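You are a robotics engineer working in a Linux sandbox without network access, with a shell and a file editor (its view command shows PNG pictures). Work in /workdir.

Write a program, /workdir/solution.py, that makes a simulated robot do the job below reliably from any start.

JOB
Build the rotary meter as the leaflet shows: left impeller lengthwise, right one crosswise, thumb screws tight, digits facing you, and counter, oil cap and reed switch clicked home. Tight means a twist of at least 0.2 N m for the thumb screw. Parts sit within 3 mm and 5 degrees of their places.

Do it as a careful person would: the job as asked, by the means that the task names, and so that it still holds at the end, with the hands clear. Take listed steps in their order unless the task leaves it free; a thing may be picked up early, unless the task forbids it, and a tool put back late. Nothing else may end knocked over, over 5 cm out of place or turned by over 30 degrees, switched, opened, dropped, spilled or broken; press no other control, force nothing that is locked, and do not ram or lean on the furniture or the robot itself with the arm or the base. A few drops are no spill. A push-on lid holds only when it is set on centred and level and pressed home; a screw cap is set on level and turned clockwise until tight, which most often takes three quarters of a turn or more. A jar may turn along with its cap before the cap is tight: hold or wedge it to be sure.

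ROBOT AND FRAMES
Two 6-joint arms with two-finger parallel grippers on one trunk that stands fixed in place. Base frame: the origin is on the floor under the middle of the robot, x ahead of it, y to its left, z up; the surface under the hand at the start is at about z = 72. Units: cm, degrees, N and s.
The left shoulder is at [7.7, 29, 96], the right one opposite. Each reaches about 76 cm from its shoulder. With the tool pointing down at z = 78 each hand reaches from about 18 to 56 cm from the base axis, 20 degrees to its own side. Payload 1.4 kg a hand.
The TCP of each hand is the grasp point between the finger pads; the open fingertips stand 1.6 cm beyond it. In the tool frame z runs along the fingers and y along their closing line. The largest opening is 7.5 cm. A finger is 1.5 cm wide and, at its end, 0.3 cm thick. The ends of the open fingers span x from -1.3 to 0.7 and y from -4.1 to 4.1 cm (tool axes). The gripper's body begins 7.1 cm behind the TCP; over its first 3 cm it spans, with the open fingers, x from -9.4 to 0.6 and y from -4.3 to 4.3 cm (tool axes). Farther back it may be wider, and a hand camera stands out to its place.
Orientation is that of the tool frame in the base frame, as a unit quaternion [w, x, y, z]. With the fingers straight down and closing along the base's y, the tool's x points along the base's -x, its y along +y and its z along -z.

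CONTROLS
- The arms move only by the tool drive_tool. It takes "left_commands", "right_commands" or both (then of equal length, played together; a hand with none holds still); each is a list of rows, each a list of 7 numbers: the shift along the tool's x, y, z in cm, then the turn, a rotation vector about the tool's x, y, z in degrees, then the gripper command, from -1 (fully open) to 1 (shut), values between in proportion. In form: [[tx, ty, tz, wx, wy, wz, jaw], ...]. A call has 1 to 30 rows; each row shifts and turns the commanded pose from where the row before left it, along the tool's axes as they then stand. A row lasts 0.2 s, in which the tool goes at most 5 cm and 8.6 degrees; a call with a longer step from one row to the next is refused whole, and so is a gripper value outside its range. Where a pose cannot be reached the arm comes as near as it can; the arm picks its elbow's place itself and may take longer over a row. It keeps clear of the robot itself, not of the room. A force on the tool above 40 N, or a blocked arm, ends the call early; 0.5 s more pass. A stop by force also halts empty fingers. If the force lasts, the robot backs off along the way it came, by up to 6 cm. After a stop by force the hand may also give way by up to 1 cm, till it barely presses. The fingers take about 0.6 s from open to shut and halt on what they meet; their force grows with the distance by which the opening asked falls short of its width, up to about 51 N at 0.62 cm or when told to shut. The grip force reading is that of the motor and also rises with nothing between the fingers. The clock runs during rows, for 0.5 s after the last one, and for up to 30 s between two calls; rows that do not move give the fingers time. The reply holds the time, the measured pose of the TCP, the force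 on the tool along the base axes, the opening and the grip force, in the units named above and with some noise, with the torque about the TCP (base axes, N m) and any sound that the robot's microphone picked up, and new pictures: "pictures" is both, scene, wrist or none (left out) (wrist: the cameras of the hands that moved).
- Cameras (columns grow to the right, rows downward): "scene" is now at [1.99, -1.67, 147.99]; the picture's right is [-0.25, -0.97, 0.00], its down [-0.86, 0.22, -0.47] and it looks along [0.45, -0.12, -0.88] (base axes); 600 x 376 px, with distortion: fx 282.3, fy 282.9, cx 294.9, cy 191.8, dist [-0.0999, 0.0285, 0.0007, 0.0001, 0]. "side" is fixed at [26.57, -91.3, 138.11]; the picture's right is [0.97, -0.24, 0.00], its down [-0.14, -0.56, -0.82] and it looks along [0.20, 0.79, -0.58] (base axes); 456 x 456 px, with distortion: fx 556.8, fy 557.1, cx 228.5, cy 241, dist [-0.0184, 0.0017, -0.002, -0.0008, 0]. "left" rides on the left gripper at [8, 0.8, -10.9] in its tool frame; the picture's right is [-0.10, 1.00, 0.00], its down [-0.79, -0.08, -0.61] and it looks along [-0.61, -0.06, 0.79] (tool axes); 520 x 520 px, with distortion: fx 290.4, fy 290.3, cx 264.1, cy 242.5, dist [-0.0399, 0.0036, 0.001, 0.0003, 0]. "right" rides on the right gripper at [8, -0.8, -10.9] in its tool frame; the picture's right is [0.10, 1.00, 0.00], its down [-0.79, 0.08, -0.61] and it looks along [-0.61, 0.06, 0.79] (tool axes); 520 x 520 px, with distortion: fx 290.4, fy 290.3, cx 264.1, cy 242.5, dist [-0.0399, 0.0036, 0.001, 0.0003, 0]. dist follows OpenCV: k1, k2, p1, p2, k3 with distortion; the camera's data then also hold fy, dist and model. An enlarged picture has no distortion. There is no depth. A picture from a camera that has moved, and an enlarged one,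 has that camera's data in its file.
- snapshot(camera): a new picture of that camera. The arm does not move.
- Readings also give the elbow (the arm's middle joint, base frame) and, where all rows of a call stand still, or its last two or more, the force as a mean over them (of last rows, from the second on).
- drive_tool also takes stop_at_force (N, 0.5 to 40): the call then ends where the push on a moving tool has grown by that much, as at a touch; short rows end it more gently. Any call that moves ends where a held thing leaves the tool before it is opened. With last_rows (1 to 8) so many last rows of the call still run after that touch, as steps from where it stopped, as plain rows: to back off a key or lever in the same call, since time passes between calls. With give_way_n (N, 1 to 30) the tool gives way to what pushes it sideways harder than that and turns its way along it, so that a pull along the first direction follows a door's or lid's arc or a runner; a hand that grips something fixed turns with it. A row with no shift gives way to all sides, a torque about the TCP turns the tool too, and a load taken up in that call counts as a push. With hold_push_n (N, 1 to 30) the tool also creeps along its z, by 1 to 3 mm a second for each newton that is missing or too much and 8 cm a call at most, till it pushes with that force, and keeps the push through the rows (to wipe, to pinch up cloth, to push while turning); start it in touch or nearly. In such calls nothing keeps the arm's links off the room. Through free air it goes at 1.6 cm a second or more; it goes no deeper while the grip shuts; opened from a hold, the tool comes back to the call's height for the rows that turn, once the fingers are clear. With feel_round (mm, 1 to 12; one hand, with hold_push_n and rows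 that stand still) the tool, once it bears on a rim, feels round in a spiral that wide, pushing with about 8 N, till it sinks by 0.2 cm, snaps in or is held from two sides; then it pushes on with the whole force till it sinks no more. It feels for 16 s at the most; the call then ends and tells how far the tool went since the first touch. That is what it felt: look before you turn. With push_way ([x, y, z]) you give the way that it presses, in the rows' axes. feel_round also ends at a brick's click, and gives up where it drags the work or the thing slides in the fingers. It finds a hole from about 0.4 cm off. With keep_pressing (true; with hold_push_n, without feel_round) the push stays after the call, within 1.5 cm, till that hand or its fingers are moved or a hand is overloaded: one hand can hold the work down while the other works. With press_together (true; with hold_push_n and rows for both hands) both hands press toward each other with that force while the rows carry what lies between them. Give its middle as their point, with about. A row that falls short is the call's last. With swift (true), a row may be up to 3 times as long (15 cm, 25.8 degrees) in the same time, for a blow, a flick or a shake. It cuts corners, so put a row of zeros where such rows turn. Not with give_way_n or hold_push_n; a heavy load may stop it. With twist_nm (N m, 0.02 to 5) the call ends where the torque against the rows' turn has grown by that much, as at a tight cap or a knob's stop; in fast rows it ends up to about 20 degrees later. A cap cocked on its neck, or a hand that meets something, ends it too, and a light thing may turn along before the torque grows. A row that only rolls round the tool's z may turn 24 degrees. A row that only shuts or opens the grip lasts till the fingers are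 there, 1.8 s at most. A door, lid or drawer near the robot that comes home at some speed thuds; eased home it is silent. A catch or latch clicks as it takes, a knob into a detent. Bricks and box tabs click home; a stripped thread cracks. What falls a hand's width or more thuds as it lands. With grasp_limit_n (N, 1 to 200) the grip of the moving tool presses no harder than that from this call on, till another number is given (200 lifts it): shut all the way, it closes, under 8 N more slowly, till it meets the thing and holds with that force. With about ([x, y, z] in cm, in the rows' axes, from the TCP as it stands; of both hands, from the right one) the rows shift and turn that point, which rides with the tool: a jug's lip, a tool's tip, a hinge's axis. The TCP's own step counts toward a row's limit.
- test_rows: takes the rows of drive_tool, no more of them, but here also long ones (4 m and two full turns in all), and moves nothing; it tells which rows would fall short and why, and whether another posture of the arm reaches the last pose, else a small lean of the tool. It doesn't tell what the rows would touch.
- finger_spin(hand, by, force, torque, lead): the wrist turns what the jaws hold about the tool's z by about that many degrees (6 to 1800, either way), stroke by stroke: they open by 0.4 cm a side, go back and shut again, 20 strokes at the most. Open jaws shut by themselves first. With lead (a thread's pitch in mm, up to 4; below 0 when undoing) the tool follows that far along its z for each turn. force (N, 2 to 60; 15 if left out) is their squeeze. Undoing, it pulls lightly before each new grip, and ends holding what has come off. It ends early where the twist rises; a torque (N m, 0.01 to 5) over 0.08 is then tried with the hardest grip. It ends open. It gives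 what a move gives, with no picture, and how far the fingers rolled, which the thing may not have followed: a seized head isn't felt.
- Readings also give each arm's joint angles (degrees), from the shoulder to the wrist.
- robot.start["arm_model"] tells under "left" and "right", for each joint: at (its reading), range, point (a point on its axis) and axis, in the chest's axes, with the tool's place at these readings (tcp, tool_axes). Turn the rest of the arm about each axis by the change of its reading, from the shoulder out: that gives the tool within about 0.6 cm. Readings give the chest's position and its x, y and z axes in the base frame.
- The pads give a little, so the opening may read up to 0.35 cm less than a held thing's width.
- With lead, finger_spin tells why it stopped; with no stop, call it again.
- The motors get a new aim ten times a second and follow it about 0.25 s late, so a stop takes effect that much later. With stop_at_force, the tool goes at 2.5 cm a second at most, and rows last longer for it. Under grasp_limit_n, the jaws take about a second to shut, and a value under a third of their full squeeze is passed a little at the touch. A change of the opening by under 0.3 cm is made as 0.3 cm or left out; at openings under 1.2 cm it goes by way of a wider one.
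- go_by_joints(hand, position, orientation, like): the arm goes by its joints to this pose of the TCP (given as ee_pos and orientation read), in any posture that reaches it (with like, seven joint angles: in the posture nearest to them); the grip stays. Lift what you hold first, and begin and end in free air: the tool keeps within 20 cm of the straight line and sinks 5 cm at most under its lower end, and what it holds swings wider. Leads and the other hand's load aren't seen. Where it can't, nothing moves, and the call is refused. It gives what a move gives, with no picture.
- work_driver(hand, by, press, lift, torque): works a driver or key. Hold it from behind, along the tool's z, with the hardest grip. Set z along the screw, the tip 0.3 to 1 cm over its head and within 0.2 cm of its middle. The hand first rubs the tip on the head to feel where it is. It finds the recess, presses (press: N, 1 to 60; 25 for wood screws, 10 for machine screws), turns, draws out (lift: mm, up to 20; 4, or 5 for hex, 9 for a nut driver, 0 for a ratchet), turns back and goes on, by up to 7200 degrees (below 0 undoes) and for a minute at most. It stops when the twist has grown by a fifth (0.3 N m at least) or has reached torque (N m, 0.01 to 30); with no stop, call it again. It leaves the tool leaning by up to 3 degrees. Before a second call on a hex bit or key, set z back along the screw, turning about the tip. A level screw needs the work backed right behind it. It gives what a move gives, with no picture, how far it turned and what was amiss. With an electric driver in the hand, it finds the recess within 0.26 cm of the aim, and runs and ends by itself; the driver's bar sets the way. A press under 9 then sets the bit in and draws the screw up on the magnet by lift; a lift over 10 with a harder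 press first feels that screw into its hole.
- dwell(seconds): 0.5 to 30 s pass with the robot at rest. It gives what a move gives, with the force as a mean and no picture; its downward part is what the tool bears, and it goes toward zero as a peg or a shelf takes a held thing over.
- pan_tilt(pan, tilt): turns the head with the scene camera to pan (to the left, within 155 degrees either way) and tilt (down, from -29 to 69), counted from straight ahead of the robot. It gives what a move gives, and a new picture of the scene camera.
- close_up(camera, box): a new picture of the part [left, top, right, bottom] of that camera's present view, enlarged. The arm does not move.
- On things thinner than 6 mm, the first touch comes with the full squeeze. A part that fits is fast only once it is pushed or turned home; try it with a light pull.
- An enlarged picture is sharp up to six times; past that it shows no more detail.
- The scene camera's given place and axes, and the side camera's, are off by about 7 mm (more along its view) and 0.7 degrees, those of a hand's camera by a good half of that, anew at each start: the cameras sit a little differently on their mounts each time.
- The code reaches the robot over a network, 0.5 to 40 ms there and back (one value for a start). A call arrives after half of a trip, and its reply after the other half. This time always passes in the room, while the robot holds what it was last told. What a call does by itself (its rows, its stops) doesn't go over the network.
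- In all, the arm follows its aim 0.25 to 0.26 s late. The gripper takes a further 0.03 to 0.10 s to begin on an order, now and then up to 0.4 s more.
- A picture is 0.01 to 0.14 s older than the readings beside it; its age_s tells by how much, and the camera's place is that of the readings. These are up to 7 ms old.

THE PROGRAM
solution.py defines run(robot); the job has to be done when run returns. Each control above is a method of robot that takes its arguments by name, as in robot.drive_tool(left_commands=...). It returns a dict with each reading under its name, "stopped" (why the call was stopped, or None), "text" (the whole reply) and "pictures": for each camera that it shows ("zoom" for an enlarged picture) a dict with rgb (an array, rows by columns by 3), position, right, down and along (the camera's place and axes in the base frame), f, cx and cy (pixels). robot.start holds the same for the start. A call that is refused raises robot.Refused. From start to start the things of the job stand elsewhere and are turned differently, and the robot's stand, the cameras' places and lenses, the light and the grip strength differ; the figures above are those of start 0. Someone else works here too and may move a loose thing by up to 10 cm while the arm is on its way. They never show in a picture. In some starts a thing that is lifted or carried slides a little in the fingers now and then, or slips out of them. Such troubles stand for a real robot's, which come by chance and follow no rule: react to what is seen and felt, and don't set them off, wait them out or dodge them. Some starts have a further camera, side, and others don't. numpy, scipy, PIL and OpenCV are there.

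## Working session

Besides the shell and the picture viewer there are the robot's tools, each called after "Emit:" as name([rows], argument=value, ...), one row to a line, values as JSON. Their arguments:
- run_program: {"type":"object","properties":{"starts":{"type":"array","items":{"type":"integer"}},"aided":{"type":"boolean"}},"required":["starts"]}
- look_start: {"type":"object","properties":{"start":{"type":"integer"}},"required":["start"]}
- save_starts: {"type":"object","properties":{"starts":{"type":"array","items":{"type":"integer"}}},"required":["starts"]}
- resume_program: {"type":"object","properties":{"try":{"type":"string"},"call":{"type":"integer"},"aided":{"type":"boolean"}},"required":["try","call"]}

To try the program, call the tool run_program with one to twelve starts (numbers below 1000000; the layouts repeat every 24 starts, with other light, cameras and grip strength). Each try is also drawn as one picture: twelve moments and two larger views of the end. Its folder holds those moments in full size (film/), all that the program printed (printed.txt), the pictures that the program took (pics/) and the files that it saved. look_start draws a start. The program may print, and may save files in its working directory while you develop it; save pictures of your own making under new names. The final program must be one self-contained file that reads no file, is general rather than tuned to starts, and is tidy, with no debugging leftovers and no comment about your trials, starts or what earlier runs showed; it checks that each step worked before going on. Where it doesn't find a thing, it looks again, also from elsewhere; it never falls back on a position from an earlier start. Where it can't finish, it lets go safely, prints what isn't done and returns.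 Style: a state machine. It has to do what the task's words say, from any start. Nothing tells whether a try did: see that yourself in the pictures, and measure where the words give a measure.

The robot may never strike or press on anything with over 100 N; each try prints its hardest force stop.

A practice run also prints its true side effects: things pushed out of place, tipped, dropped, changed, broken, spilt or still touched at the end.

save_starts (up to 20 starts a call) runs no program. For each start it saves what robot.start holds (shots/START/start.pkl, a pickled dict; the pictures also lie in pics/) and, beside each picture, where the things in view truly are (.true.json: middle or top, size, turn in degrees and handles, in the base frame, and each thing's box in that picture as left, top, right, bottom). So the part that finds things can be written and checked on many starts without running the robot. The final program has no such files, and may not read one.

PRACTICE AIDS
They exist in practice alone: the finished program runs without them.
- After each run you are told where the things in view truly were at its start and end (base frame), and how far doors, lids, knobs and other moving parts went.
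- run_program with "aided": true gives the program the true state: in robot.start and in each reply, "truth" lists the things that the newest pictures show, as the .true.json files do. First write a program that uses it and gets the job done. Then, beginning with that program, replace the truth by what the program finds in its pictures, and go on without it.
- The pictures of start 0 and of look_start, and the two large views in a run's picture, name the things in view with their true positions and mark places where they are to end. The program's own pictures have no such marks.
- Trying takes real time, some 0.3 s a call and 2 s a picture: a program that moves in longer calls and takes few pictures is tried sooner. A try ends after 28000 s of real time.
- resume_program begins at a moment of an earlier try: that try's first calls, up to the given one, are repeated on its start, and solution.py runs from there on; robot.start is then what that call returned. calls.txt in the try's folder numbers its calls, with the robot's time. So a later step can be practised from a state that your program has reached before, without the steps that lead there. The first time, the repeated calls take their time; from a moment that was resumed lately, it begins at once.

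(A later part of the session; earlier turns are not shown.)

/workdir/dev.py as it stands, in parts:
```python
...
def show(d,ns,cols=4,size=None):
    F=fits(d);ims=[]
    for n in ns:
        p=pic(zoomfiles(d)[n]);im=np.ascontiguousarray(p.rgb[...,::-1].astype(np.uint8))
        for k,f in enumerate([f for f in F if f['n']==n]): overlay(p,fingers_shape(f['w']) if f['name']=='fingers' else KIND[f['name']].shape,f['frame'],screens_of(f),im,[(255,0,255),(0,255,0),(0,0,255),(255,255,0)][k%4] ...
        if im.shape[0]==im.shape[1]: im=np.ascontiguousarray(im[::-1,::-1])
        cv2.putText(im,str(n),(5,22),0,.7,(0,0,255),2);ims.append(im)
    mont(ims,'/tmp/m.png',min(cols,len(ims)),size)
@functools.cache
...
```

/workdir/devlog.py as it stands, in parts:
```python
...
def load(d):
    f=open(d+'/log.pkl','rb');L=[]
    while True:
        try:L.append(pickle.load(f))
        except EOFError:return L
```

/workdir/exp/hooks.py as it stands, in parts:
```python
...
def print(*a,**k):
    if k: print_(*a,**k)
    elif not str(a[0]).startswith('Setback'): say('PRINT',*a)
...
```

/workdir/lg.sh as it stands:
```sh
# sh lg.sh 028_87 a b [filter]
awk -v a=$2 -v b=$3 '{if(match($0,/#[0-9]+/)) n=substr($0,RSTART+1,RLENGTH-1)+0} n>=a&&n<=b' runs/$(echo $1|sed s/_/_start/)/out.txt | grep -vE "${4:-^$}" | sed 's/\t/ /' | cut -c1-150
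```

View /workdir/runs/030_start105/film.png

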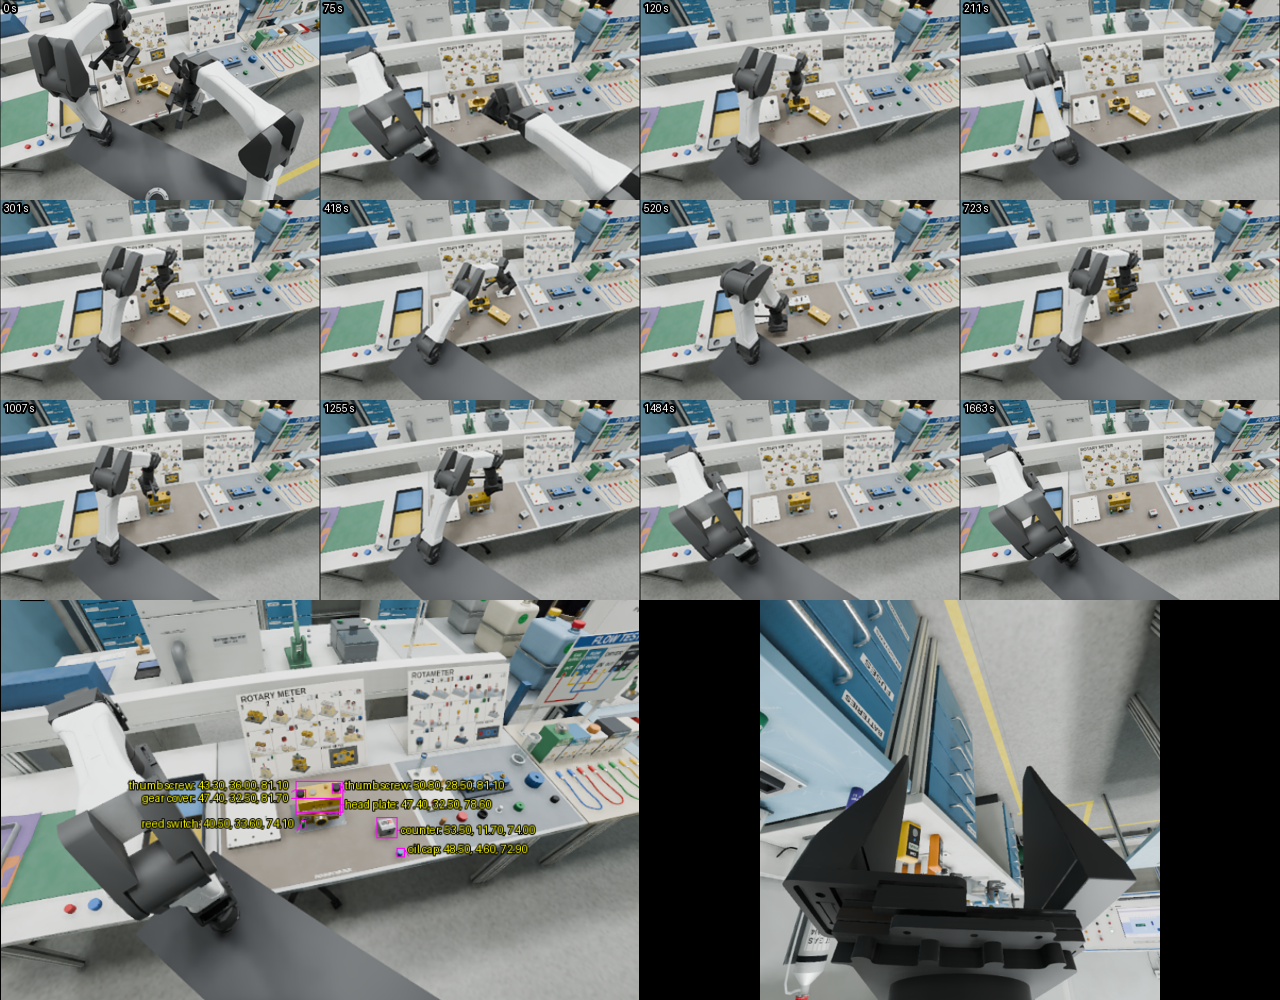

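```bash
cd /workdir && cat src/g_arm.py; sh lg.sh 030_105 620 646 | cut -c1-200 | head -40
```

```text
# ---------------------------------------------------------------------------
# Driving an arm whose soft joints trail their aims by a band of friction
# ---------------------------------------------------------------------------

class Mishap(Exception):
    """A step did not work as it should."""


class Stopped(Mishap):
    """A move ended early."""


def eased(count):
    """Shares of a way, from just after 0 to 1, with a soft start and end."""
    return (1 - np.cos(np.linspace(0, np.pi, int(count) + 2)[1:])) / 2


def between(start, end, shares):
    gap = gap_between(start, end)
    return np.array([pose(start[:3, 3] + share * gap[:3], nudge(share * gap)[:3, :3] @ start[:3, :3])
                     for share in shares])


class Arm:
    """q holds the joints as the motors read them; joints and pose are where they are believed to be.

    Each joint is off by an unknown angle. The tool's place is read nearly right in the usual posture, so the
    whole linkage is taken to be off by what makes up for those angles there.
    """

    HALF_BAND = np.array([0.5, 1.97, 0.85, 1.11, 1.25, 0.88]) * DEG
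    SAG = np.array([0.0, -0.36, -0.15, -0.18, 0.0, 0.0]) * DEG
    LEARNING = np.array([0.3, 0.25, 0.2, 0.6, 0.6, 0.6])
    USUAL_POSTURE = np.array([0, 33, 104, 43, 0, 0]) * DEG
    OFFSETS = np.diag((np.array([0.6, 0.7, 0.8, 3, 2.7, 2.7]) * DEG) ** 2)
    USUAL_REACH, BAND_PER_REACH, FLEX = 46.6, 0.016, 0.07
    BACKLASH = np.array([0.06, 0, 0, 0, 0.06, 0.05]) * DEG
    STIFFNESS = np.array([8000, 8000, 8000, 1000, 1000, 1000])       # N cm per radian
    MOST_STRAIN = 9.5 * DEG
    PLAY = np.diag((np.array([0.1, 0.12, 0.15, 0.2, 0.15, 0.2]) * DEG) ** 2)
    ROW_SHIFT, ROW_TURN, MOST_ROWS = 4.9, 8.4 * DEG, 30

    def __init__(self, robot, side, belief):
        self.robot, self.side, self.belief = robot, side, belief
        self.linkage, self.nominal = Linkage(robot.start, side), Linkage(robot.start, side)
        self.reply = robot.start
        self.q = self.aim = self.resting = self._read_joints()
        self.parking = np.array([-70 * self.linkage.mirror, -18, 110, 70, 0, 0]) * DEG
        self.forward = np.zeros(6, int)     # the way that each joint went last
        self.learned = np.zeros((2, 6))     # what each joint lags beyond the usual, backward and forward
        self.jaw = -1.0
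        self.held = None
        self.adrift = True                  # the commanded pose may differ from the aim
        self.heard_click = False
        self.offsets, self.play, self.stand = np.zeros(6), np.zeros(6), self.nominal.base
        self.offset_slot = belief.add(self.OFFSETS, self.offsets.__iadd__)
        self.stand_slot = belief.add(doubt(0.12, 0), self._move_base)
        self.play_slot = belief.add(self.PLAY, self.play.__iadd__)
        mount = inverse(self.linkage.tool(self.q)) @ stated_camera(robot.start["pictures"][side])
        self.camera = Camera(robot, side, belief, mount, doubt((0.35, 0.35, 0.45), 0.4), self)
        self.fingers = Thing(belief, Kind("fingers", fingers_shape(WIDEST)))
        self.fingers.put(np.eye(4), doubt(0.01, 0.05), self)

    def _move_base(self, change):
        self.stand = self.stand + change[:3]
        read, true = self.nominal.tool([self.USUAL_POSTURE, self.USUAL_POSTURE + self.offsets])[:, :3, 3]
        self.linkage.base = self.stand + read - true

    def reading(self, name):
        return self.reply[f"{self.side}_{name}"]

    def _read_joints(self):
        """The joint readings, refined by the finer reading of the tool's position."""
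        q = self.nominal.from_reading(self.reading("joint angles"))
        rows = self.nominal.jacobian(q)[:3]
        miss = self.reading("ee_pos") - self.nominal.tool(q)[:3, 3]
        return q + rows.T @ np.linalg.solve(rows @ rows.T + 400 * np.eye(3), miss)

    @property
    def width(self):
        return self.reading("width")

    @property
    def joints(self):
        slack = self.FLEX * (self.aim - self.q - self.SAG) + self.BACKLASH * (2 * self.forward - 1)
        return self.q + self.offsets + self.play - slack

    @property
    def pose(self):
        return self.linkage.tool(self.joints)

    def jacobian(self):
        rows = np.zeros((6, len(self.belief.covariance)))
        rows[:, self.offset_slot] = rows[:, self.play_slot] = self.linkage.jacobian(
            self.joints, inverse(self.pose)[:3, 3])
        rows[:3, self.offset_slot] -= self.nominal.jacobian(self.USUAL_POSTURE + self.offsets)[:3]
        rows[:3, self.stand_slot] = np.eye(3, 6)
        return rows

    def margin(self, tools):
        """How far the joints can turn, from some tool poses, till they end or the hand meets the robot."""
        q, hand = self.linkage.joints(tools), Hand(WIDEST, self.linkage.mirror)
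        read = self.nominal.tool(q - self.offsets)
        deck = length(np.maximum(apply(read, np.vstack([hand.tips, hand.corners]))[..., ::2] - DECK_EDGE, 0))
        room = np.minimum(deck.min(1) - 2, length(apply(read, hand.camera[:3, 3]) - self.nominal.base) - 10)
        return np.min([self.linkage.margin(q), self.linkage.margin(q - self.offsets) + 2 * DEG, room / 10], 0)

    def _half_band(self, q):
        reach = length(self.linkage.frames(q)[4][:2, 3] - self.linkage.base[:2])
        return self.HALF_BAND * [1, 1 + self.BAND_PER_REACH * (reach - self.USUAL_REACH), 1, 1, 1, 1]

    def _strain(self, q, point, forces):
        """By how much the aims must lead the joints for a point of the tool to exert a force."""
        return forces @ self.linkage.jacobian(q, point)[..., :3, :] / self.STIFFNESS

    def strength(self, q, point):
        """How hard a point of the tool can push down before the arm counts as blocked."""
        return self.MOST_STRAIN / abs(self._strain(q, point, UP)).max(-1)

    def _sag(self, q):
        return self.SAG + self._strain(q, PINCH, UP * (self.held.kind.weight if self.held else 0))

    def note(self, reply):
        self.reply, before = reply, self.q
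        self.q = self._read_joints()
        kept = np.exp(-np.sqrt(max(abs(self.q - before).max() - 0.1 * DEG, 0) / (40 * DEG)))
        self.belief.reset(self.play_slot, self.PLAY, kept)
        self.play *= kept
        self.learned *= np.sqrt(kept)
        self.fingers.shape = fingers_shape(self.width)
        self.heard_click |= bool(re.search("heard:.*(snap|click)", reply["text"]))

    def send(self, aims, strained=False, **options):
        """Commands a row of joint aims. The joints that it leaves strained will rest where they get to."""
        aims = np.clip(aims, self.linkage.LOW - self.linkage.BEYOND, self.linkage.HIGH + self.linkage.BEYOND)
        places = [self.linkage.tool(self.aim)]
        for goal in self.linkage.tool(aims):
            gap = gap_between(places[-1], goal)
            parts = 1 + int(max(length(gap[:3]) / self.ROW_SHIFT, length(gap[3:]) / self.ROW_TURN))
            places.extend(between(places[-1], goal, np.arange(1, parts + 1) / parts))
        steps = [step_of(inverse(a) @ b) for a, b in zip(places, places[1:])]
        rows = [np.r_[step[:3], step[3:] / DEG, self.jaw].tolist() for step in steps]
        for first in range(0, len(rows), self.MOST_ROWS):
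            commands = {f"{self.side}_commands": rows[first:first + self.MOST_ROWS]}
            self.note(self.robot.drive_tool(**commands, **options))
            if self.reply["stopped"] or "out of reach" in self.reply["text"]:
                self.aim, self.resting, self.adrift = self.q, self.q, True
                raise Stopped(f"the {self.side} arm was stopped: {self.reply['stopped'] or 'out of reach'}")
        self.aim, self.resting = aims[-1], np.where(strained, self.q, self.resting)

    def anchor(self):
        """Makes sure of the commanded pose; where that is refused, a little farther out and up."""
        for away in (0, 2, 5):
            tool = shift(away, 0, away) @ self.nominal.tool(self.q + self._sag(self.q))
            aim = np.clip(self.nominal.joints(tool), self.nominal.LOW, self.nominal.HIGH)
            tool = self.nominal.tool(aim)
            quaternion = np.roll(Rotation.from_matrix(tool[:3, :3]).as_quat(), 1).tolist()
            with contextlib.suppress(self.robot.Refused):
                self.note(self.robot.go_by_joints(hand=self.side, position=tool[:3, 3].tolist(), orientation=quaternion,
                                                  like=list(self.reading("joint angles"))))
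                self.aim, self.resting, self.adrift = aim, aim - self._sag(aim), False
                return

    def follow(self, path, rest=2, free=True, **options):
        """Takes the joints along a path, each led by its lag.

        In free air the lags are then learned anew and taken off, so that no joint creeps on.
        """
        if self.adrift:
            self.anchor()
        start, reached, aim, aims = self.q, self.joints, self.aim, []
        joints, asked = np.arange(6), np.zeros(6, bool)
        for goal in path:
            moves = abs(goal - reached) > 0.06 * DEG
            self.forward = np.where(moves, goal > reached, self.forward)
            way, sag = 2 * self.forward - 1, self._sag(goal)
            lag = sag + way * self._half_band(goal) + self.learned[self.forward, joints]
            aim = np.where(moves, goal - self.offsets - self.play + lag + way * self.BACKLASH, aim)
            reached, asked = np.where(moves, goal, reached), asked | moves
            aims.append(aim)
        meant = self.resting = np.where(asked, aim - lag, self.resting)
        self.send(aims + [aim] * rest + [meant + sag] * free, asked & (not free), **options)
        if free and rest:
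            gains = self.LEARNING * asked * np.where(abs(meant - start) < 8 * DEG, 1, 0.3)
            self.learned[self.forward, joints] += gains * np.clip(meant - self.q, -0.6 * DEG, 0.6 * DEG)
            self.learned = np.clip(self.learned, -0.7 * DEG, 0.7 * DEG)

    def ease(self, *goals, pace=0.9, **options):
        """Makes a short move through some joint positions, at so many degrees a row."""
        stops = [self.joints, *goals]
        self.follow([a + share * (b - a) for a, b in zip(stops, stops[1:])
                     for share in eased(1 + abs(b - a).max() / (pace * DEG))], **options)

    def press(self, force, point, shake=0.0):
        """Pushes down with a point of the tool, with so many newtons; shake pushes round sideways too."""
        angles = np.linspace(0, 4 * np.pi, 16)
        shares = np.r_[0.2, 0.4, 0.6, 0.8, np.ones(len(angles) * bool(shake) + 3)]
        forces = -force * np.outer(shares, UP)
        if shake:
            forces[4:-3, :2] = shake * np.c_[np.cos(angles), np.sin(angles)]
        strain, band = self._strain(self.joints, point, forces), self._half_band(self.q)
        self.send(self.q + self._sag(self.q) + strain + band * np.tanh(strain / (0.5 * band)), strained=True)

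    def relax(self):
        slack = self.resting + self._sag(self.q)
        self.send(np.linspace(self.aim, slack, 3 + int(abs(slack - self.aim).max() / (1.5 * DEG)))[1:])

    def open_to(self, width):
        """Sets the opening that the next rows will ask for."""
        self.jaw = float(1 - 2 * np.clip(width / WIDEST, 0, 1))

    def work_fingers(self, width, **options):
        self.open_to(width)
        self.send([self.resting + self._sag(self.q)] * 5, **options)


class Descent:
    """Short moves of a point of the tool along the plumb line over its goal.

    Swing and elbow break loose with a jerk. They are set once, and the rest is left to the shoulder and
    the wrist. goal is a function that gives the tool's pose at the goal, as it is believed at the time.
    For empty fingers of which one overhangs the other, the line leans with them.
    """

    def __init__(self, arm, goal, point, roll=False):
        self.arm, self.goal, self.point = arm, goal, point
        self.fine = [1, 3, 4, 5] if roll else [1, 3, 4]
        across = goal()[:3, 1] * (not arm.held)
        self.way = (UP - across[2] * across) / (1 - across[2] ** 2)

    def _miss(self, q, height=0.0):
        return gap_between(self.arm.linkage.tool(q) @ pose(self.point),
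                           pose(height * self.way) @ self.goal() @ pose(self.point))

    def _solve(self, q, height, used):
        q = np.array(q)
        weights = np.r_[1, 1, 1, np.multiply((1, 1, 2), 5 in used)]
        for _ in range(4):
            rows = weights[:, None] * self.arm.linkage.jacobian(q, self.point)[:, used]
            q[used] += np.linalg.lstsq(rows, weights * self._miss(q, height), rcond=None)[0]
        return q

    @property
    def height(self):
        return -self._miss(self.arm.joints)[2]

    def ideal(self, height, level=0.0):
        """Joints at a height, with swing and elbow as they should be at a level."""
        return self._solve(self.arm.linkage.joints(pose(level * self.way) @ self.goal()), height, self.fine)

    def plumb(self, height):
        """Joints at a height, with swing and elbow as they are."""
        return self._solve(self.arm.joints, height, self.fine)

    def dipped(self, height):
        """Joints at a height that is reached by the shoulder alone."""
        return self._solve(self.arm.joints, height, [1])

    def square(self, height, level, degrees):
        """Sets swing and elbow, at a height, so that the tool will be turned right at a level."""
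        for _ in range(3):
            miss = self._miss(self.plumb(level))[3:] / DEG
            if length(miss[:2]) < degrees and abs(miss[2]) < 4 * degrees:
                break
            self.arm.ease(self.ideal(height, level))

    def line_up(self, level, above, look, tolerance, *via):
        """Goes so far above a level that the shoulder alone will take the point down onto the line there."""
        start = self._solve(self.plumb(level), level + above, [1])
        self.arm.ease(*via, start)
        if not 0.2 * above < self.height - level < above + 0.5:
            self.arm.ease(start)
        for count in range(3):
            look()
            if not self.trim(level, tolerance * (1 + 0.3 * count), 5 - count):
                break

    def trim(self, level, tolerance, tries):
        """Corrects the lining up by the wrist. Tells whether that was needed."""
        for count in range(tries):
            wanted, now = self.plumb(level), self.arm.joints
            if length(self._miss(self.dipped(level), level)[:3]) < tolerance and abs(wanted[5] - now[5]) < 0.6 * DEG:
                return count > 0
            wanted[1] = now[1]
            self.arm.follow([wanted])
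        return True


CHECK #620 t1352
 #621 l cover m0.79 n237 s1.0 [-0.01 -0.06 -0.07 0.01 -0.03 0.09] 
 #622 l screw m0.67 n128 s1.0 [-0.06 0.05 0.06 -0.25 -0.06 0.86] 
 = tight right thumb screw [-0.04 0.02 0.01 -0.27 -0.07 0.86] TRUE [5.2 -0.4 9.1] foot 5.0 yaw -166 tilt 0 belief [5.36 -0.35 9.04] yaw -120 tilt 0
CHOOSE #622 t1352
PLAN counter -> counter left c0.5 w4.00 pinch [0. 0. 2.] rel25 [-26. 66. 58. 31. -1. -0.] [9. 26. 102. 37. -20. 51.]
APPROACH #622 t1352
 #625 l counter m0.84 n205 s0.5 [0.05 0.02 -0.01 -0.25 0.07 0.21] 
GRASP #625 t1357
 #627 l counter m0.78 n205 s0.8 [0.02 0.04 0.02 0.08 -0.1 0.16] 
 trim 0.0 x1 [0.09 0.05] [0.06 0.06 -0.01 -0.62 -0.07 -0.03] h0.51
 #629 l counter m0.77 n205 s2.2 [-0.05 -0.08 -0.01 -0.1 0.05 -0.01] 
 trim 0.0 x0 [0.02 -0.01] [0.02 -0.01 -0.01 -0.7 -0.03 -0.07] h0.53
LIFT #631 t1365
 #633 l counter m0.76 n182 s0.3 [-0.02 0. -0. 0.16 -0.07 0.1 ] 
 in hand [-0.01 -0.01 0.02 0.4 -0.35 -0.09] w 3.95 TRUE [25.3 -12.7 3.9] foot 2.1 yaw 19 tilt 0 belief [25.45 -12.77 3.96] yaw 19 tilt 0
CARRY #633 t1368
 TEXT #634 t1370 ['stopped in row 7 (left hand): the held thing left the tool; the commanded pose is now the measured one']
SETBACK #634 t1370 the left arm was stopped: stopped in row 7 (left hand): the held thing left the tool; the commanded pose is now the measured one
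RECOVER #634 t1370
SURVEY #634 t1370
 #645 s body m0.70 n513 s1.5 [0.03 0.03 -0.08 0.09 -0.19 -0.05] 
FOUND oil cap 5.9 TRUE [20.5 -18.9 0.9] foot 0.0 yaw -127 tilt 0 belief [20.68 -18.97 0.82] yaw 1 tilt 0
FOUND reed switch 5.3 TRUE [-5.6 -4.1 2.1] foot 0.1 yaw -132 tilt 0 belief [-5.6 -4.02 1.95] yaw -1 tilt 0
MISSING ['counter'] leaflet True
 cpu 15
CALIBRATE #645 t1377
ARM left [-0.5 0.03 0.59 -0.94 1.22 -3.82] [-0.04 -0.01 0.09] [47.43 32.54 72. ] 0.02
ARM right [0.23 0.44 0.04 -0.27 0.82 -2.07] [-0.01 0. -0.06] [47.43 32.54 72. ] 0.02
CHOOSE #645 t1377
SEARCH #645 t1377
```

```bash
cd /workdir && for d in runs/0{19,2*,30}_start*; do f=$d/out.txt; [ -f $f ] || continue; grep -n "SETBACK.*left the tool" $f | cut -d: -f1 | while read n; do echo "== $d $(head -$n $f | grep '^PLAN' | tail -1 | cut -c1-70)"; head -$n $f | grep -E '^(LIFT|CARRY|INSERT|SETBACK)' | tail -3 | cut -c1-70| tr '\n' ' '; echo; done; done 2>/dev/null | head -70; cat exp/hooks.py | head -60; cat exp/simple.py | head -40
```

```text
== runs/023_start32 PLAN head plate -> mat right c11.2 w1.10 pinch [0. 0. 1.6] rel25 [-9. 
INSERT #142 t220 LIFT #164 t249 SETBACK #165 t251 the right arm was stopped: stopped in row 5 (right h 
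== runs/028_start78 PLAN counter -> mat right c4.7 w4.60 pinch [0. 0. 2.] rel-5 [-20. 23. 
LIFT #514 t880 CARRY #516 t884 SETBACK #517 t890 the right arm was stopped: stopped in row 26 (right  
== runs/028_start83 PLAN gear cover -> gear cover right c0.5 w5.90 pinch [0. 0. 2.] rel-0 
LIFT #369 t566 CARRY #371 t569 SETBACK #372 t572 the right arm was stopped: stopped in row 9 (right h 
== runs/030_start104 PLAN gear cover -> gear cover right c0.7 w5.90 pinch [0. 0. 2.] rel-0 
LIFT #358 t589 CARRY #360 t591 SETBACK #361 t594 the right arm was stopped: stopped in row 7 (right h 
== runs/030_start105 PLAN impeller -> rack left c7.5 w0.78 pinch [0. 0. 7.] rel65 [61. 59. 
INSERT #52 t118 LIFT #82 t168 SETBACK #83 t171 the left arm was stopped: stopped in row 8 (left hand 
== runs/030_start105 PLAN counter -> counter left c0.5 w4.00 pinch [0. 0. 2.] rel25 [-26. 6
LIFT #631 t1365 CARRY #633 t1368 SETBACK #634 t1370 the left arm was stopped: stopped in row 7 (left ha 
== runs/030_start115 PLAN timing gear -> left timing gear right c0.6 w3.10 pinch [0. 0. 0.8
LIFT #275 t410 CARRY #277 t413 SETBACK #278 t417 the right arm was stopped: stopped in row 6 (right h 
import pickle,time,traceback
OUT=open('out.txt','w',buffering=1);FITS=open('fits.pkl','wb')
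np.set_printoptions(precision=2,suppress=True,linewidth=220)
class G_: robot=None;scene=None;B=None;truth={}
def say(*a): print(re.sub(' +',' ',' '.join(map(str,a))).replace('[ ','['),file=OUT)
U_=np.array([1,1,1,DEG,DEG,DEG])
def wrapm(cls,name):
    def deco(f):
        old=getattr(cls,name);setattr(cls,name,lambda self,*a,**k:f(old,self,*a,**k))
    return deco
@wrapm(Scene,'__init__')
def _(old,s,robot): G_.scene=s;old(s,robot)
@wrapm(Scene,'_fit')
def _(old,s,cam,pic,t,prior):
    f=old(s,cam,pic,t,prior);G_.fits.append(f);return f
@wrapm(Scene,'match')
def _(old,s,cam,pic,t,slack=None,least=0.):
    G_.fits=[];P=t.pose;C=cam.pose;view=inverse(C)
    scr=[(o.kind.name,view@o.pose,o.parent.width if o.kind.name=='fingers' else 0) for o in s.things(t,s.leaflet,s.neighbours)+[a.fingers for a in s.arms if a.fingers is not t] if length(o.middle-t.middle)<20]
    ok=old(s,cam,pic,t,slack,least);F=G_.fits;f=F[-1] if F[-1].match>s.LEAST_MATCH and F[-1].merit>F[0].merit+.06 else F[0]
    say('\t#%d %s %s m%.2f n%d s%.1f'%(G_.robot.n,cam.name[0],t.kind.name.split()[-1],f.match,f.count,f.surprise),gap_between(P,C@f.frame)/U_,'WIDE(%.2f)'%F[0].match if f is not F[0] else '','' if ok else 'REJ')
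    pickle.dump(dict(n=G_.robot.n,cam=cam.name,name=t.kind.name,exp=f.expected,frame=f.frame,prior=np.linalg.inv(f.stiffness),match=f.match,scr=scr,w=t.parent.width if isinstance(t.parent,Arm) else None),FITS);FITS.flush()
    return ok
def truth_of(t):
    s=G_.scene;c=[x for x in G_.robot.last.get('truth',[]) if x['name']==t.kind.name]
    mine=apply(inverse(s.meter.pose),t.middle)
    if not c or G_.B is None: return 'belief %s'%mine
    x=min(c,key=lambda x:length(apply(inverse(G_.B),x['centre'])-mine))
    return 'TRUE %s foot %.1f yaw %d tilt %d belief %s yaw %.0f tilt %.0f'%(apply(inverse(G_.B),x['centre']).round(1),x['foot_top_z'][0]-72,wrap(x['yaw']-yaw_of(G_.B)/DEG,360),x['tilt'],mine,yaw_of(inverse(s.meter.pose)@t.pose)/DEG,tilt_of(t.pose)/DEG)
@wrapm(Scene,'_take_in')
def _(old,s,cam,kind,find):
    m=s.missing(kind);old(s,cam,kind,find)
    if m and m[0].found: say('FOUND',kind.name,'%.1f'%find.score,truth_of(m[0]))
@wrapm(Scene,'survey')
def _(old,s):
    old(s);say('MISSING',[p.kind.name for p in s.parts if not p.found],'leaflet',s.leaflet.found)
    pickle.dump((s.meter.pose,[(t.kind.name,inverse(s.meter.pose)@t.pose) for t in s.things()]),open('lay%d.pkl'%G_.robot.n,'wb'))
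def begin(robot):
    G_.robot=robot=Log(robot);robot.last=robot.start
    try: G_.B=body_from_truth(robot.start['truth'])
    except Exception: pass
    return robot
def stamp(a=None):
    r=G_.robot.last;return '#%d t%.0f'%(G_.robot.n,G_.t)
G_.t=0
@wrapm(Arm,'note')
def _(old,a,reply):
    old(a,reply);G_.t=reply['t'];extra=[l for l in reply['text'].split('\n') if not l.startswith(('left_','right_','left joints','right joints','t:','chest','head p','stops so'))]
    if extra: say('\tTEXT',stamp(),extra)
@wrapm(Arm,'press')
def _(old,a,force,point,shake=0.):
    p=apply(a.pose,point);old(a,force,point,shake);say('\tpress',force,shake,stamp(),apply(a.pose,point)-p,'F',a.reading('ft_force'))
@wrapm(Descent,'trim')
def _(old,d,level,tol,tries):
    e=d._miss(d.dipped(level),level);n=G_.robot.n;r=old(d,level,tol,tries)
    say('\ttrim %.1f'%level,'x%d'%(G_.robot.n-n),e[:2],d._miss(d.dipped(level),level)/U_,'h%.2f'%d.height);return r
@wrapm(Descent,'square')
def _(old,d,h,level,deg):
    n=G_.robot.n;old(d,h,level,deg)
    if G_.robot.n>n: say('\tsquare x%d'%(G_.robot.n-n),d._miss(d.plumb(level))[3:]/DEG)
DOWN=pose(rotation=np.diag([-1.,1,-1]))
def tp(p,yaw=0,pitch=0,side=0): return pose(p)@turn('z',yaw*DEG)@turn('y',-pitch*DEG)@turn('x',side*DEG)@DOWN
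def read_tool(r,h):
    q=r[h+'_orientation'];return pose(r[h+'_ee_pos'],Rotation.from_quat([*q[1:],q[0]]).as_matrix())
class SArm:
    def __init__(s,robot,h):
        s.robot=robot;s.h=h;s.k=Linkage(robot.start,h);s.T=read_tool(robot.start,h);s.q=s.k.joints(s.T);s.jaw=-1
    def play(s,Q,**kw):
        rows=[]
        for q in Q:
            T=s.k.tool(q);d=step_of(inverse(s.T)@T);rows.append([*map(float,d[:3]),*map(float,d[3:]/DEG),s.jaw]);s.T=T;s.q=q
        for i in range(0,len(rows),30): r=s.robot.drive_tool(**{s.h+'_commands':rows[i:i+30]},**(kw if i+30>=len(rows) else {}))
        s.r=r;return r
    def goq(s,q,wait=3,**kw):
        n=1
        while True:
            Q=np.linspace(s.q,q,n+1);T=s.k.tool(Q);D=np.array([step_of(inverse(a)@b) for a,b in zip(T,T[1:])])
            if length(D[:,:3]).max()<4.8 and length(D[:,3:]).max()<8.3*DEG:break
            n+=1
        return s.play(list(Q[1:])+[q]*wait,**kw)
    def go(s,T,**kw):
        q=s.k.joints(T)
        assert s.k.margin(q)>0,q/DEG
        return s.goq(q,**kw)
def px(p,P):
    d=np.array(P)-p['position']
    return p['cx']+p['f']*d@p['right']/(d@p['along']),p['cy']+p['f']*d@p['down']/(d@p['along'])
def campose(p): return pose(p['position'],Rotation.from_matrix(np.array([p['right'],p['down'],p['along']]).T).as_matrix())
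def body_from_truth(tr):
    P=[t for t in tr if t['name']=='dowel pin'];y=P[0]['yaw']*DEG;R=turn('z',y)
    t=min(P,key=lambda t:np.array(t['centre'])@R[:3,0])
    return pose([*t['centre'][:2],72])@R@shift(26.5,5.0)
```

```bash
cd /workdir && cat src/c_shape.py | sed -n 1,139p; ls runs/030_start105/pics | tail -75 | tr '\n' ' '
```

```text
# ---------------------------------------------------------------------------
# Shapes: edges to match in pictures, convex solids that hide things, skin points to keep clear of
# ---------------------------------------------------------------------------

def arc(radius, x=0.0, y=0.0, start=0.0, end=360.0, count=36):
    angles = np.linspace(start, end, count, endpoint=abs(end - start) < 360) * DEG
    return np.c_[x + radius * np.cos(angles), y + radius * np.sin(angles)]


def oblong(size_x, size_y, radius=0.01, x=0.0, y=0.0):
    """A rectangle with rounded corners, anticlockwise."""
    corners = ((1, 1), (-1, 1), (-1, -1), (1, -1))
    return np.vstack([arc(radius, x + i * (size_x / 2 - radius), y + j * (size_y / 2 - radius),
                          90 * k, 90 * k + 90, 6) for k, (i, j) in enumerate(corners)])


def at_height(outline, z):
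    return np.c_[outline, np.full(len(outline), float(z))]


def along(line, spacing, closed=True):
    """Evenly spaced points of a polyline, and its direction at each."""
    line = np.vstack([line, line[:1]]) if closed else np.asarray(line, float)
    legs = np.diff(line, axis=0)
    run = np.r_[0, np.cumsum(length(legs))]
    count = max(16 if closed else 1, round(run[-1] / spacing))
    marks = (np.arange(count) + 0.5) * run[-1] / count
    leg = np.searchsorted(run, marks) - 1
    return line[leg] + unit(legs[leg]) * (marks - run[leg])[:, None], unit(legs[leg])


class Shape:
    def __init__(self, spacing=0.2):
        self.spacing = spacing
        self.edges = np.zeros((0, 4, 3))    # point, direction, normals of the two faces that meet there
        self.sharp = np.zeros(0, bool)      # the other edges show only where they are the outline
        self.solids = []                    # the bounding planes of each convex piece
        self.corners = np.zeros((0, 3))
        self.skin = np.zeros((0, 3))
        self.core = np.zeros((0, 3))        # points well inside
        self.middle, self.radius = np.zeros(3), 0.0

    def _add_edges(self, points, directions, first, second, sharp=True):
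        rows = np.stack(np.broadcast_arrays(points, directions, first, second), 1)
        self.edges = np.vstack([self.edges, rows])
        self.sharp = np.r_[self.sharp, np.full(len(rows), sharp)]

    def solid(self, corners):
        hull = ConvexHull(corners)
        self.solids.append(np.unique(hull.equations.round(4), axis=0))
        corners = hull.points[hull.vertices]
        self.corners = np.vstack([self.corners, corners])
        self.core = np.vstack([self.core, 0.7 * corners + 0.3 * corners.mean(0)])
        self.middle = (self.corners.min(0) + self.corners.max(0)) / 2
        self.radius = length(self.corners - self.middle).max()
        return self

    def block(self, outline, bottom, top, frame=np.eye(4)):
        """A convex prism that takes up room but has no edges to match."""
        rim = along(outline, 2 * self.spacing)[0]
        levels = np.linspace(bottom, top, 2 + int((top - bottom) / (4 * self.spacing)))
        middle = rim.mean(0)
        rings = 1 + int(length(rim - middle).min() / (4 * self.spacing))
        lid = [at_height(middle + (rim[::2] - middle) * k / rings, top) for k in range(1, rings)]
        self.skin = np.vstack([self.skin, apply(frame, np.vstack([at_height(rim, z) for z in levels] + lid))])
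        return self.solid(apply(frame, np.vstack([at_height(outline[::2], z) for z in (bottom, top)])))

    def wall(self, outline, bottom, top, frame=np.eye(4), rims=(True, True)):
        """The edges of a prism: its lower and upper rim and the lines along its side."""
        def outward(directions):
            return np.cross(directions, UP) @ frame[:3, :3].T

        for z, facing, wanted in zip((bottom, top), (-1, 1), rims):
            if wanted:
                points, directions = along(at_height(outline, z), self.spacing)
                self._add_edges(apply(frame, points), directions @ frame[:3, :3].T,
                                outward(directions), facing * frame[:3, 2])
        sides = outward(unit(at_height(np.roll(outline, -1, 0) - outline, 0)))
        heights = along([[bottom], [top]], self.spacing, closed=False)[0][:, 0]
        for z in heights:
            self._add_edges(apply(frame, at_height(outline, z)), frame[:3, 2],
                            sides, np.roll(sides, 1, 0), sharp=False)
        return self

    def prism(self, outline, bottom, top, frame=np.eye(4), rims=(True, True)):
        return self.block(outline, bottom, top, frame).wall(outline, bottom, top, frame, rims)

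    def mark(self, outline, z, frame=np.eye(4)):
        """A closed line on a flat face: the rim of a hole, or a change of colour."""
        points, directions = along(apply(frame, at_height(outline, z)), self.spacing)
        self._add_edges(points, directions, frame[:3, 2], frame[:3, 2])
        return self

    def bevel(self, radius, z, facing):
        """The small rim of a chamfer, round a face that looks up (1) or down (-1)."""
        points, directions = along(at_height(arc(radius), z), self.spacing)
        self._add_edges(points, directions, np.cross(directions, UP) + facing * UP, facing * UP)
        return self

    def loft(self, sections):
        """A solid through a row of cross-sections, of which only the outline is matched."""
        for k, (near, far) in enumerate(zip(sections, sections[1:])):
            self.solid(np.vstack([near, far]))
            faces = unit(np.cross(np.roll(near, -1, 0) - near, far - near))
            faces *= np.sign(((near - near.mean(0)) * faces).sum(1))[:, None]
            for i, face in enumerate(faces):
                self._add_edges(*along([near[i], far[i]], self.spacing, False), face, faces[i - 1], False)
                if k == 0:
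                    end = unit(near.mean(0) - far.mean(0)) * [0, 0, 1]
                    self._add_edges(*along([near[i - 1], near[i]], self.spacing / 2, False), faces[i - 1], end, False)
        return self

    def facing_edges(self, eye):
        """Points and directions of the edges that are turned towards an eye."""
        first, second = np.einsum("nkj,nj->kn", self.edges[:, 2:], unit(eye - self.edges[:, 0])) > 0
        shown = np.where(self.sharp, first | second, first != second)
        return self.edges[shown, 0], self.edges[shown, 1]

    def hides(self, eye, points, grown):
        """Which points lie in or behind this shape, grown by a margin, as seen from an eye."""
        hidden = np.zeros(len(points), bool)
        for planes in self.solids:
            outside = planes[:, :3] @ eye + planes[:, 3] - grown
            slope = (points - eye) @ planes[:, :3].T
            cut = -outside / np.where(abs(slope) < 1e-9, 1e-9, slope)
            enters = np.where(slope <= -1e-9, cut, 0).max(1, initial=0)
            leaves = np.where(slope > -1e-9, cut, 1).min(1, initial=1)
            hidden |= enters < leaves
        return hidden

    def contains(self, points):
        return np.any([(points @ planes[:, :3].T + planes[:, 3]).max(1) < -0.06 for planes in self.solids], 0)

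    def visible_edges(self, eye):
        points, directions = self.facing_edges(eye)
        shown = ~self.hides(eye, points, -0.03)
        return points[shown], directions[shown]


729_zoom.png 732_zoom.json 732_zoom.png 733_zoom.json 733_zoom.png 734_zoom.json 734_zoom.png 735_zoom.json 735_zoom.png 736_zoom.json 736_zoom.png 737_zoom.json 737_zoom.png 738_zoom.json 738_zoom.png 739_zoom.json 739_zoom.png 740_zoom.json 740_zoom.png 742_zoom.json 742_zoom.png 743_zoom.json 743_zoom.png 746_zoom.json 746_zoom.png 748_zoom.json 748_zoom.png 749_zoom.json 749_zoom.png 752_zoom.json 752_zoom.png 756_zoom.json 756_zoom.png 757_zoom.json 757_zoom.png 761_zoom.json 761_zoom.png 762_zoom.json 762_zoom.png 763_zoom.json 763_zoom.png 764_zoom.json 764_zoom.png 765_zoom.json 765_zoom.png 766_zoom.json 766_zoom.png 767_zoom.json 767_zoom.png 768_zoom.json 768_zoom.png 769_zoom.json 769_zoom.png 771_zoom.json 771_zoom.png 772_zoom.json 772_zoom.png 775_zoom.json 775_zoom.png 777_zoom.json 777_zoom.png 778_zoom.json 778_zoom.png 781_zoom.json 781_zoom.png 783_zoom.json 783_zoom.png 784_zoom.json 784_zoom.png 785_zoom.json 785_zoom.png 786_zoom.json 786_zoom.png 791_zoom.json 791_zoom.png 
```

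```bash
cd /workdir && cat > /tmp/v.py <<'E'
import glob,json,numpy as np,cv2
d='/workdir/runs/030_start105/pics/'
P=np.array([53.5,11.7,74.0]);tiles=[]
for f in sorted(glob.glob(d+'*.json')):
    n=int(f.split('/')[-1].split('_')[0])
    if n<650: continue
    j=json.load(open(f))
    if 'position' not in j: print(j.keys());continue
    v=P-j['position'];z=v@j['along']
    ff=j.get('f',j.get('fx'))
    u,w=j['cx']+ff*(v@j['right'])/z,j['cy']+ff*(v@j['down'])/z
    im=cv2.imread(f[:-5]+'.png');h,wd=im.shape[:2]
    r=ff*5.5/z
    if z>0 and r*.4<u<wd-r*.4 and r*.4<w<h-r*.4:
        M=np.array([[150/r,0,150-u*150/r],[0,150/r,150-w*150/r]])
        t=cv2.warpAffine(im,M,(300,300));cv2.putText(t,str(n),(5,20),0,.6,(0,0,255),2);tiles.append(t)
print(len(tiles))
tiles=tiles[:8]
while len(tiles)%4: tiles.append(np.zeros((300,300,3),np.uint8))
cv2.imwrite('/tmp/m.png',np.vstack([np.hstack(tiles[i:i+4]) for i in range(0,len(tiles),4)]))
E
./py /tmp/v.py
```

```text
8
```

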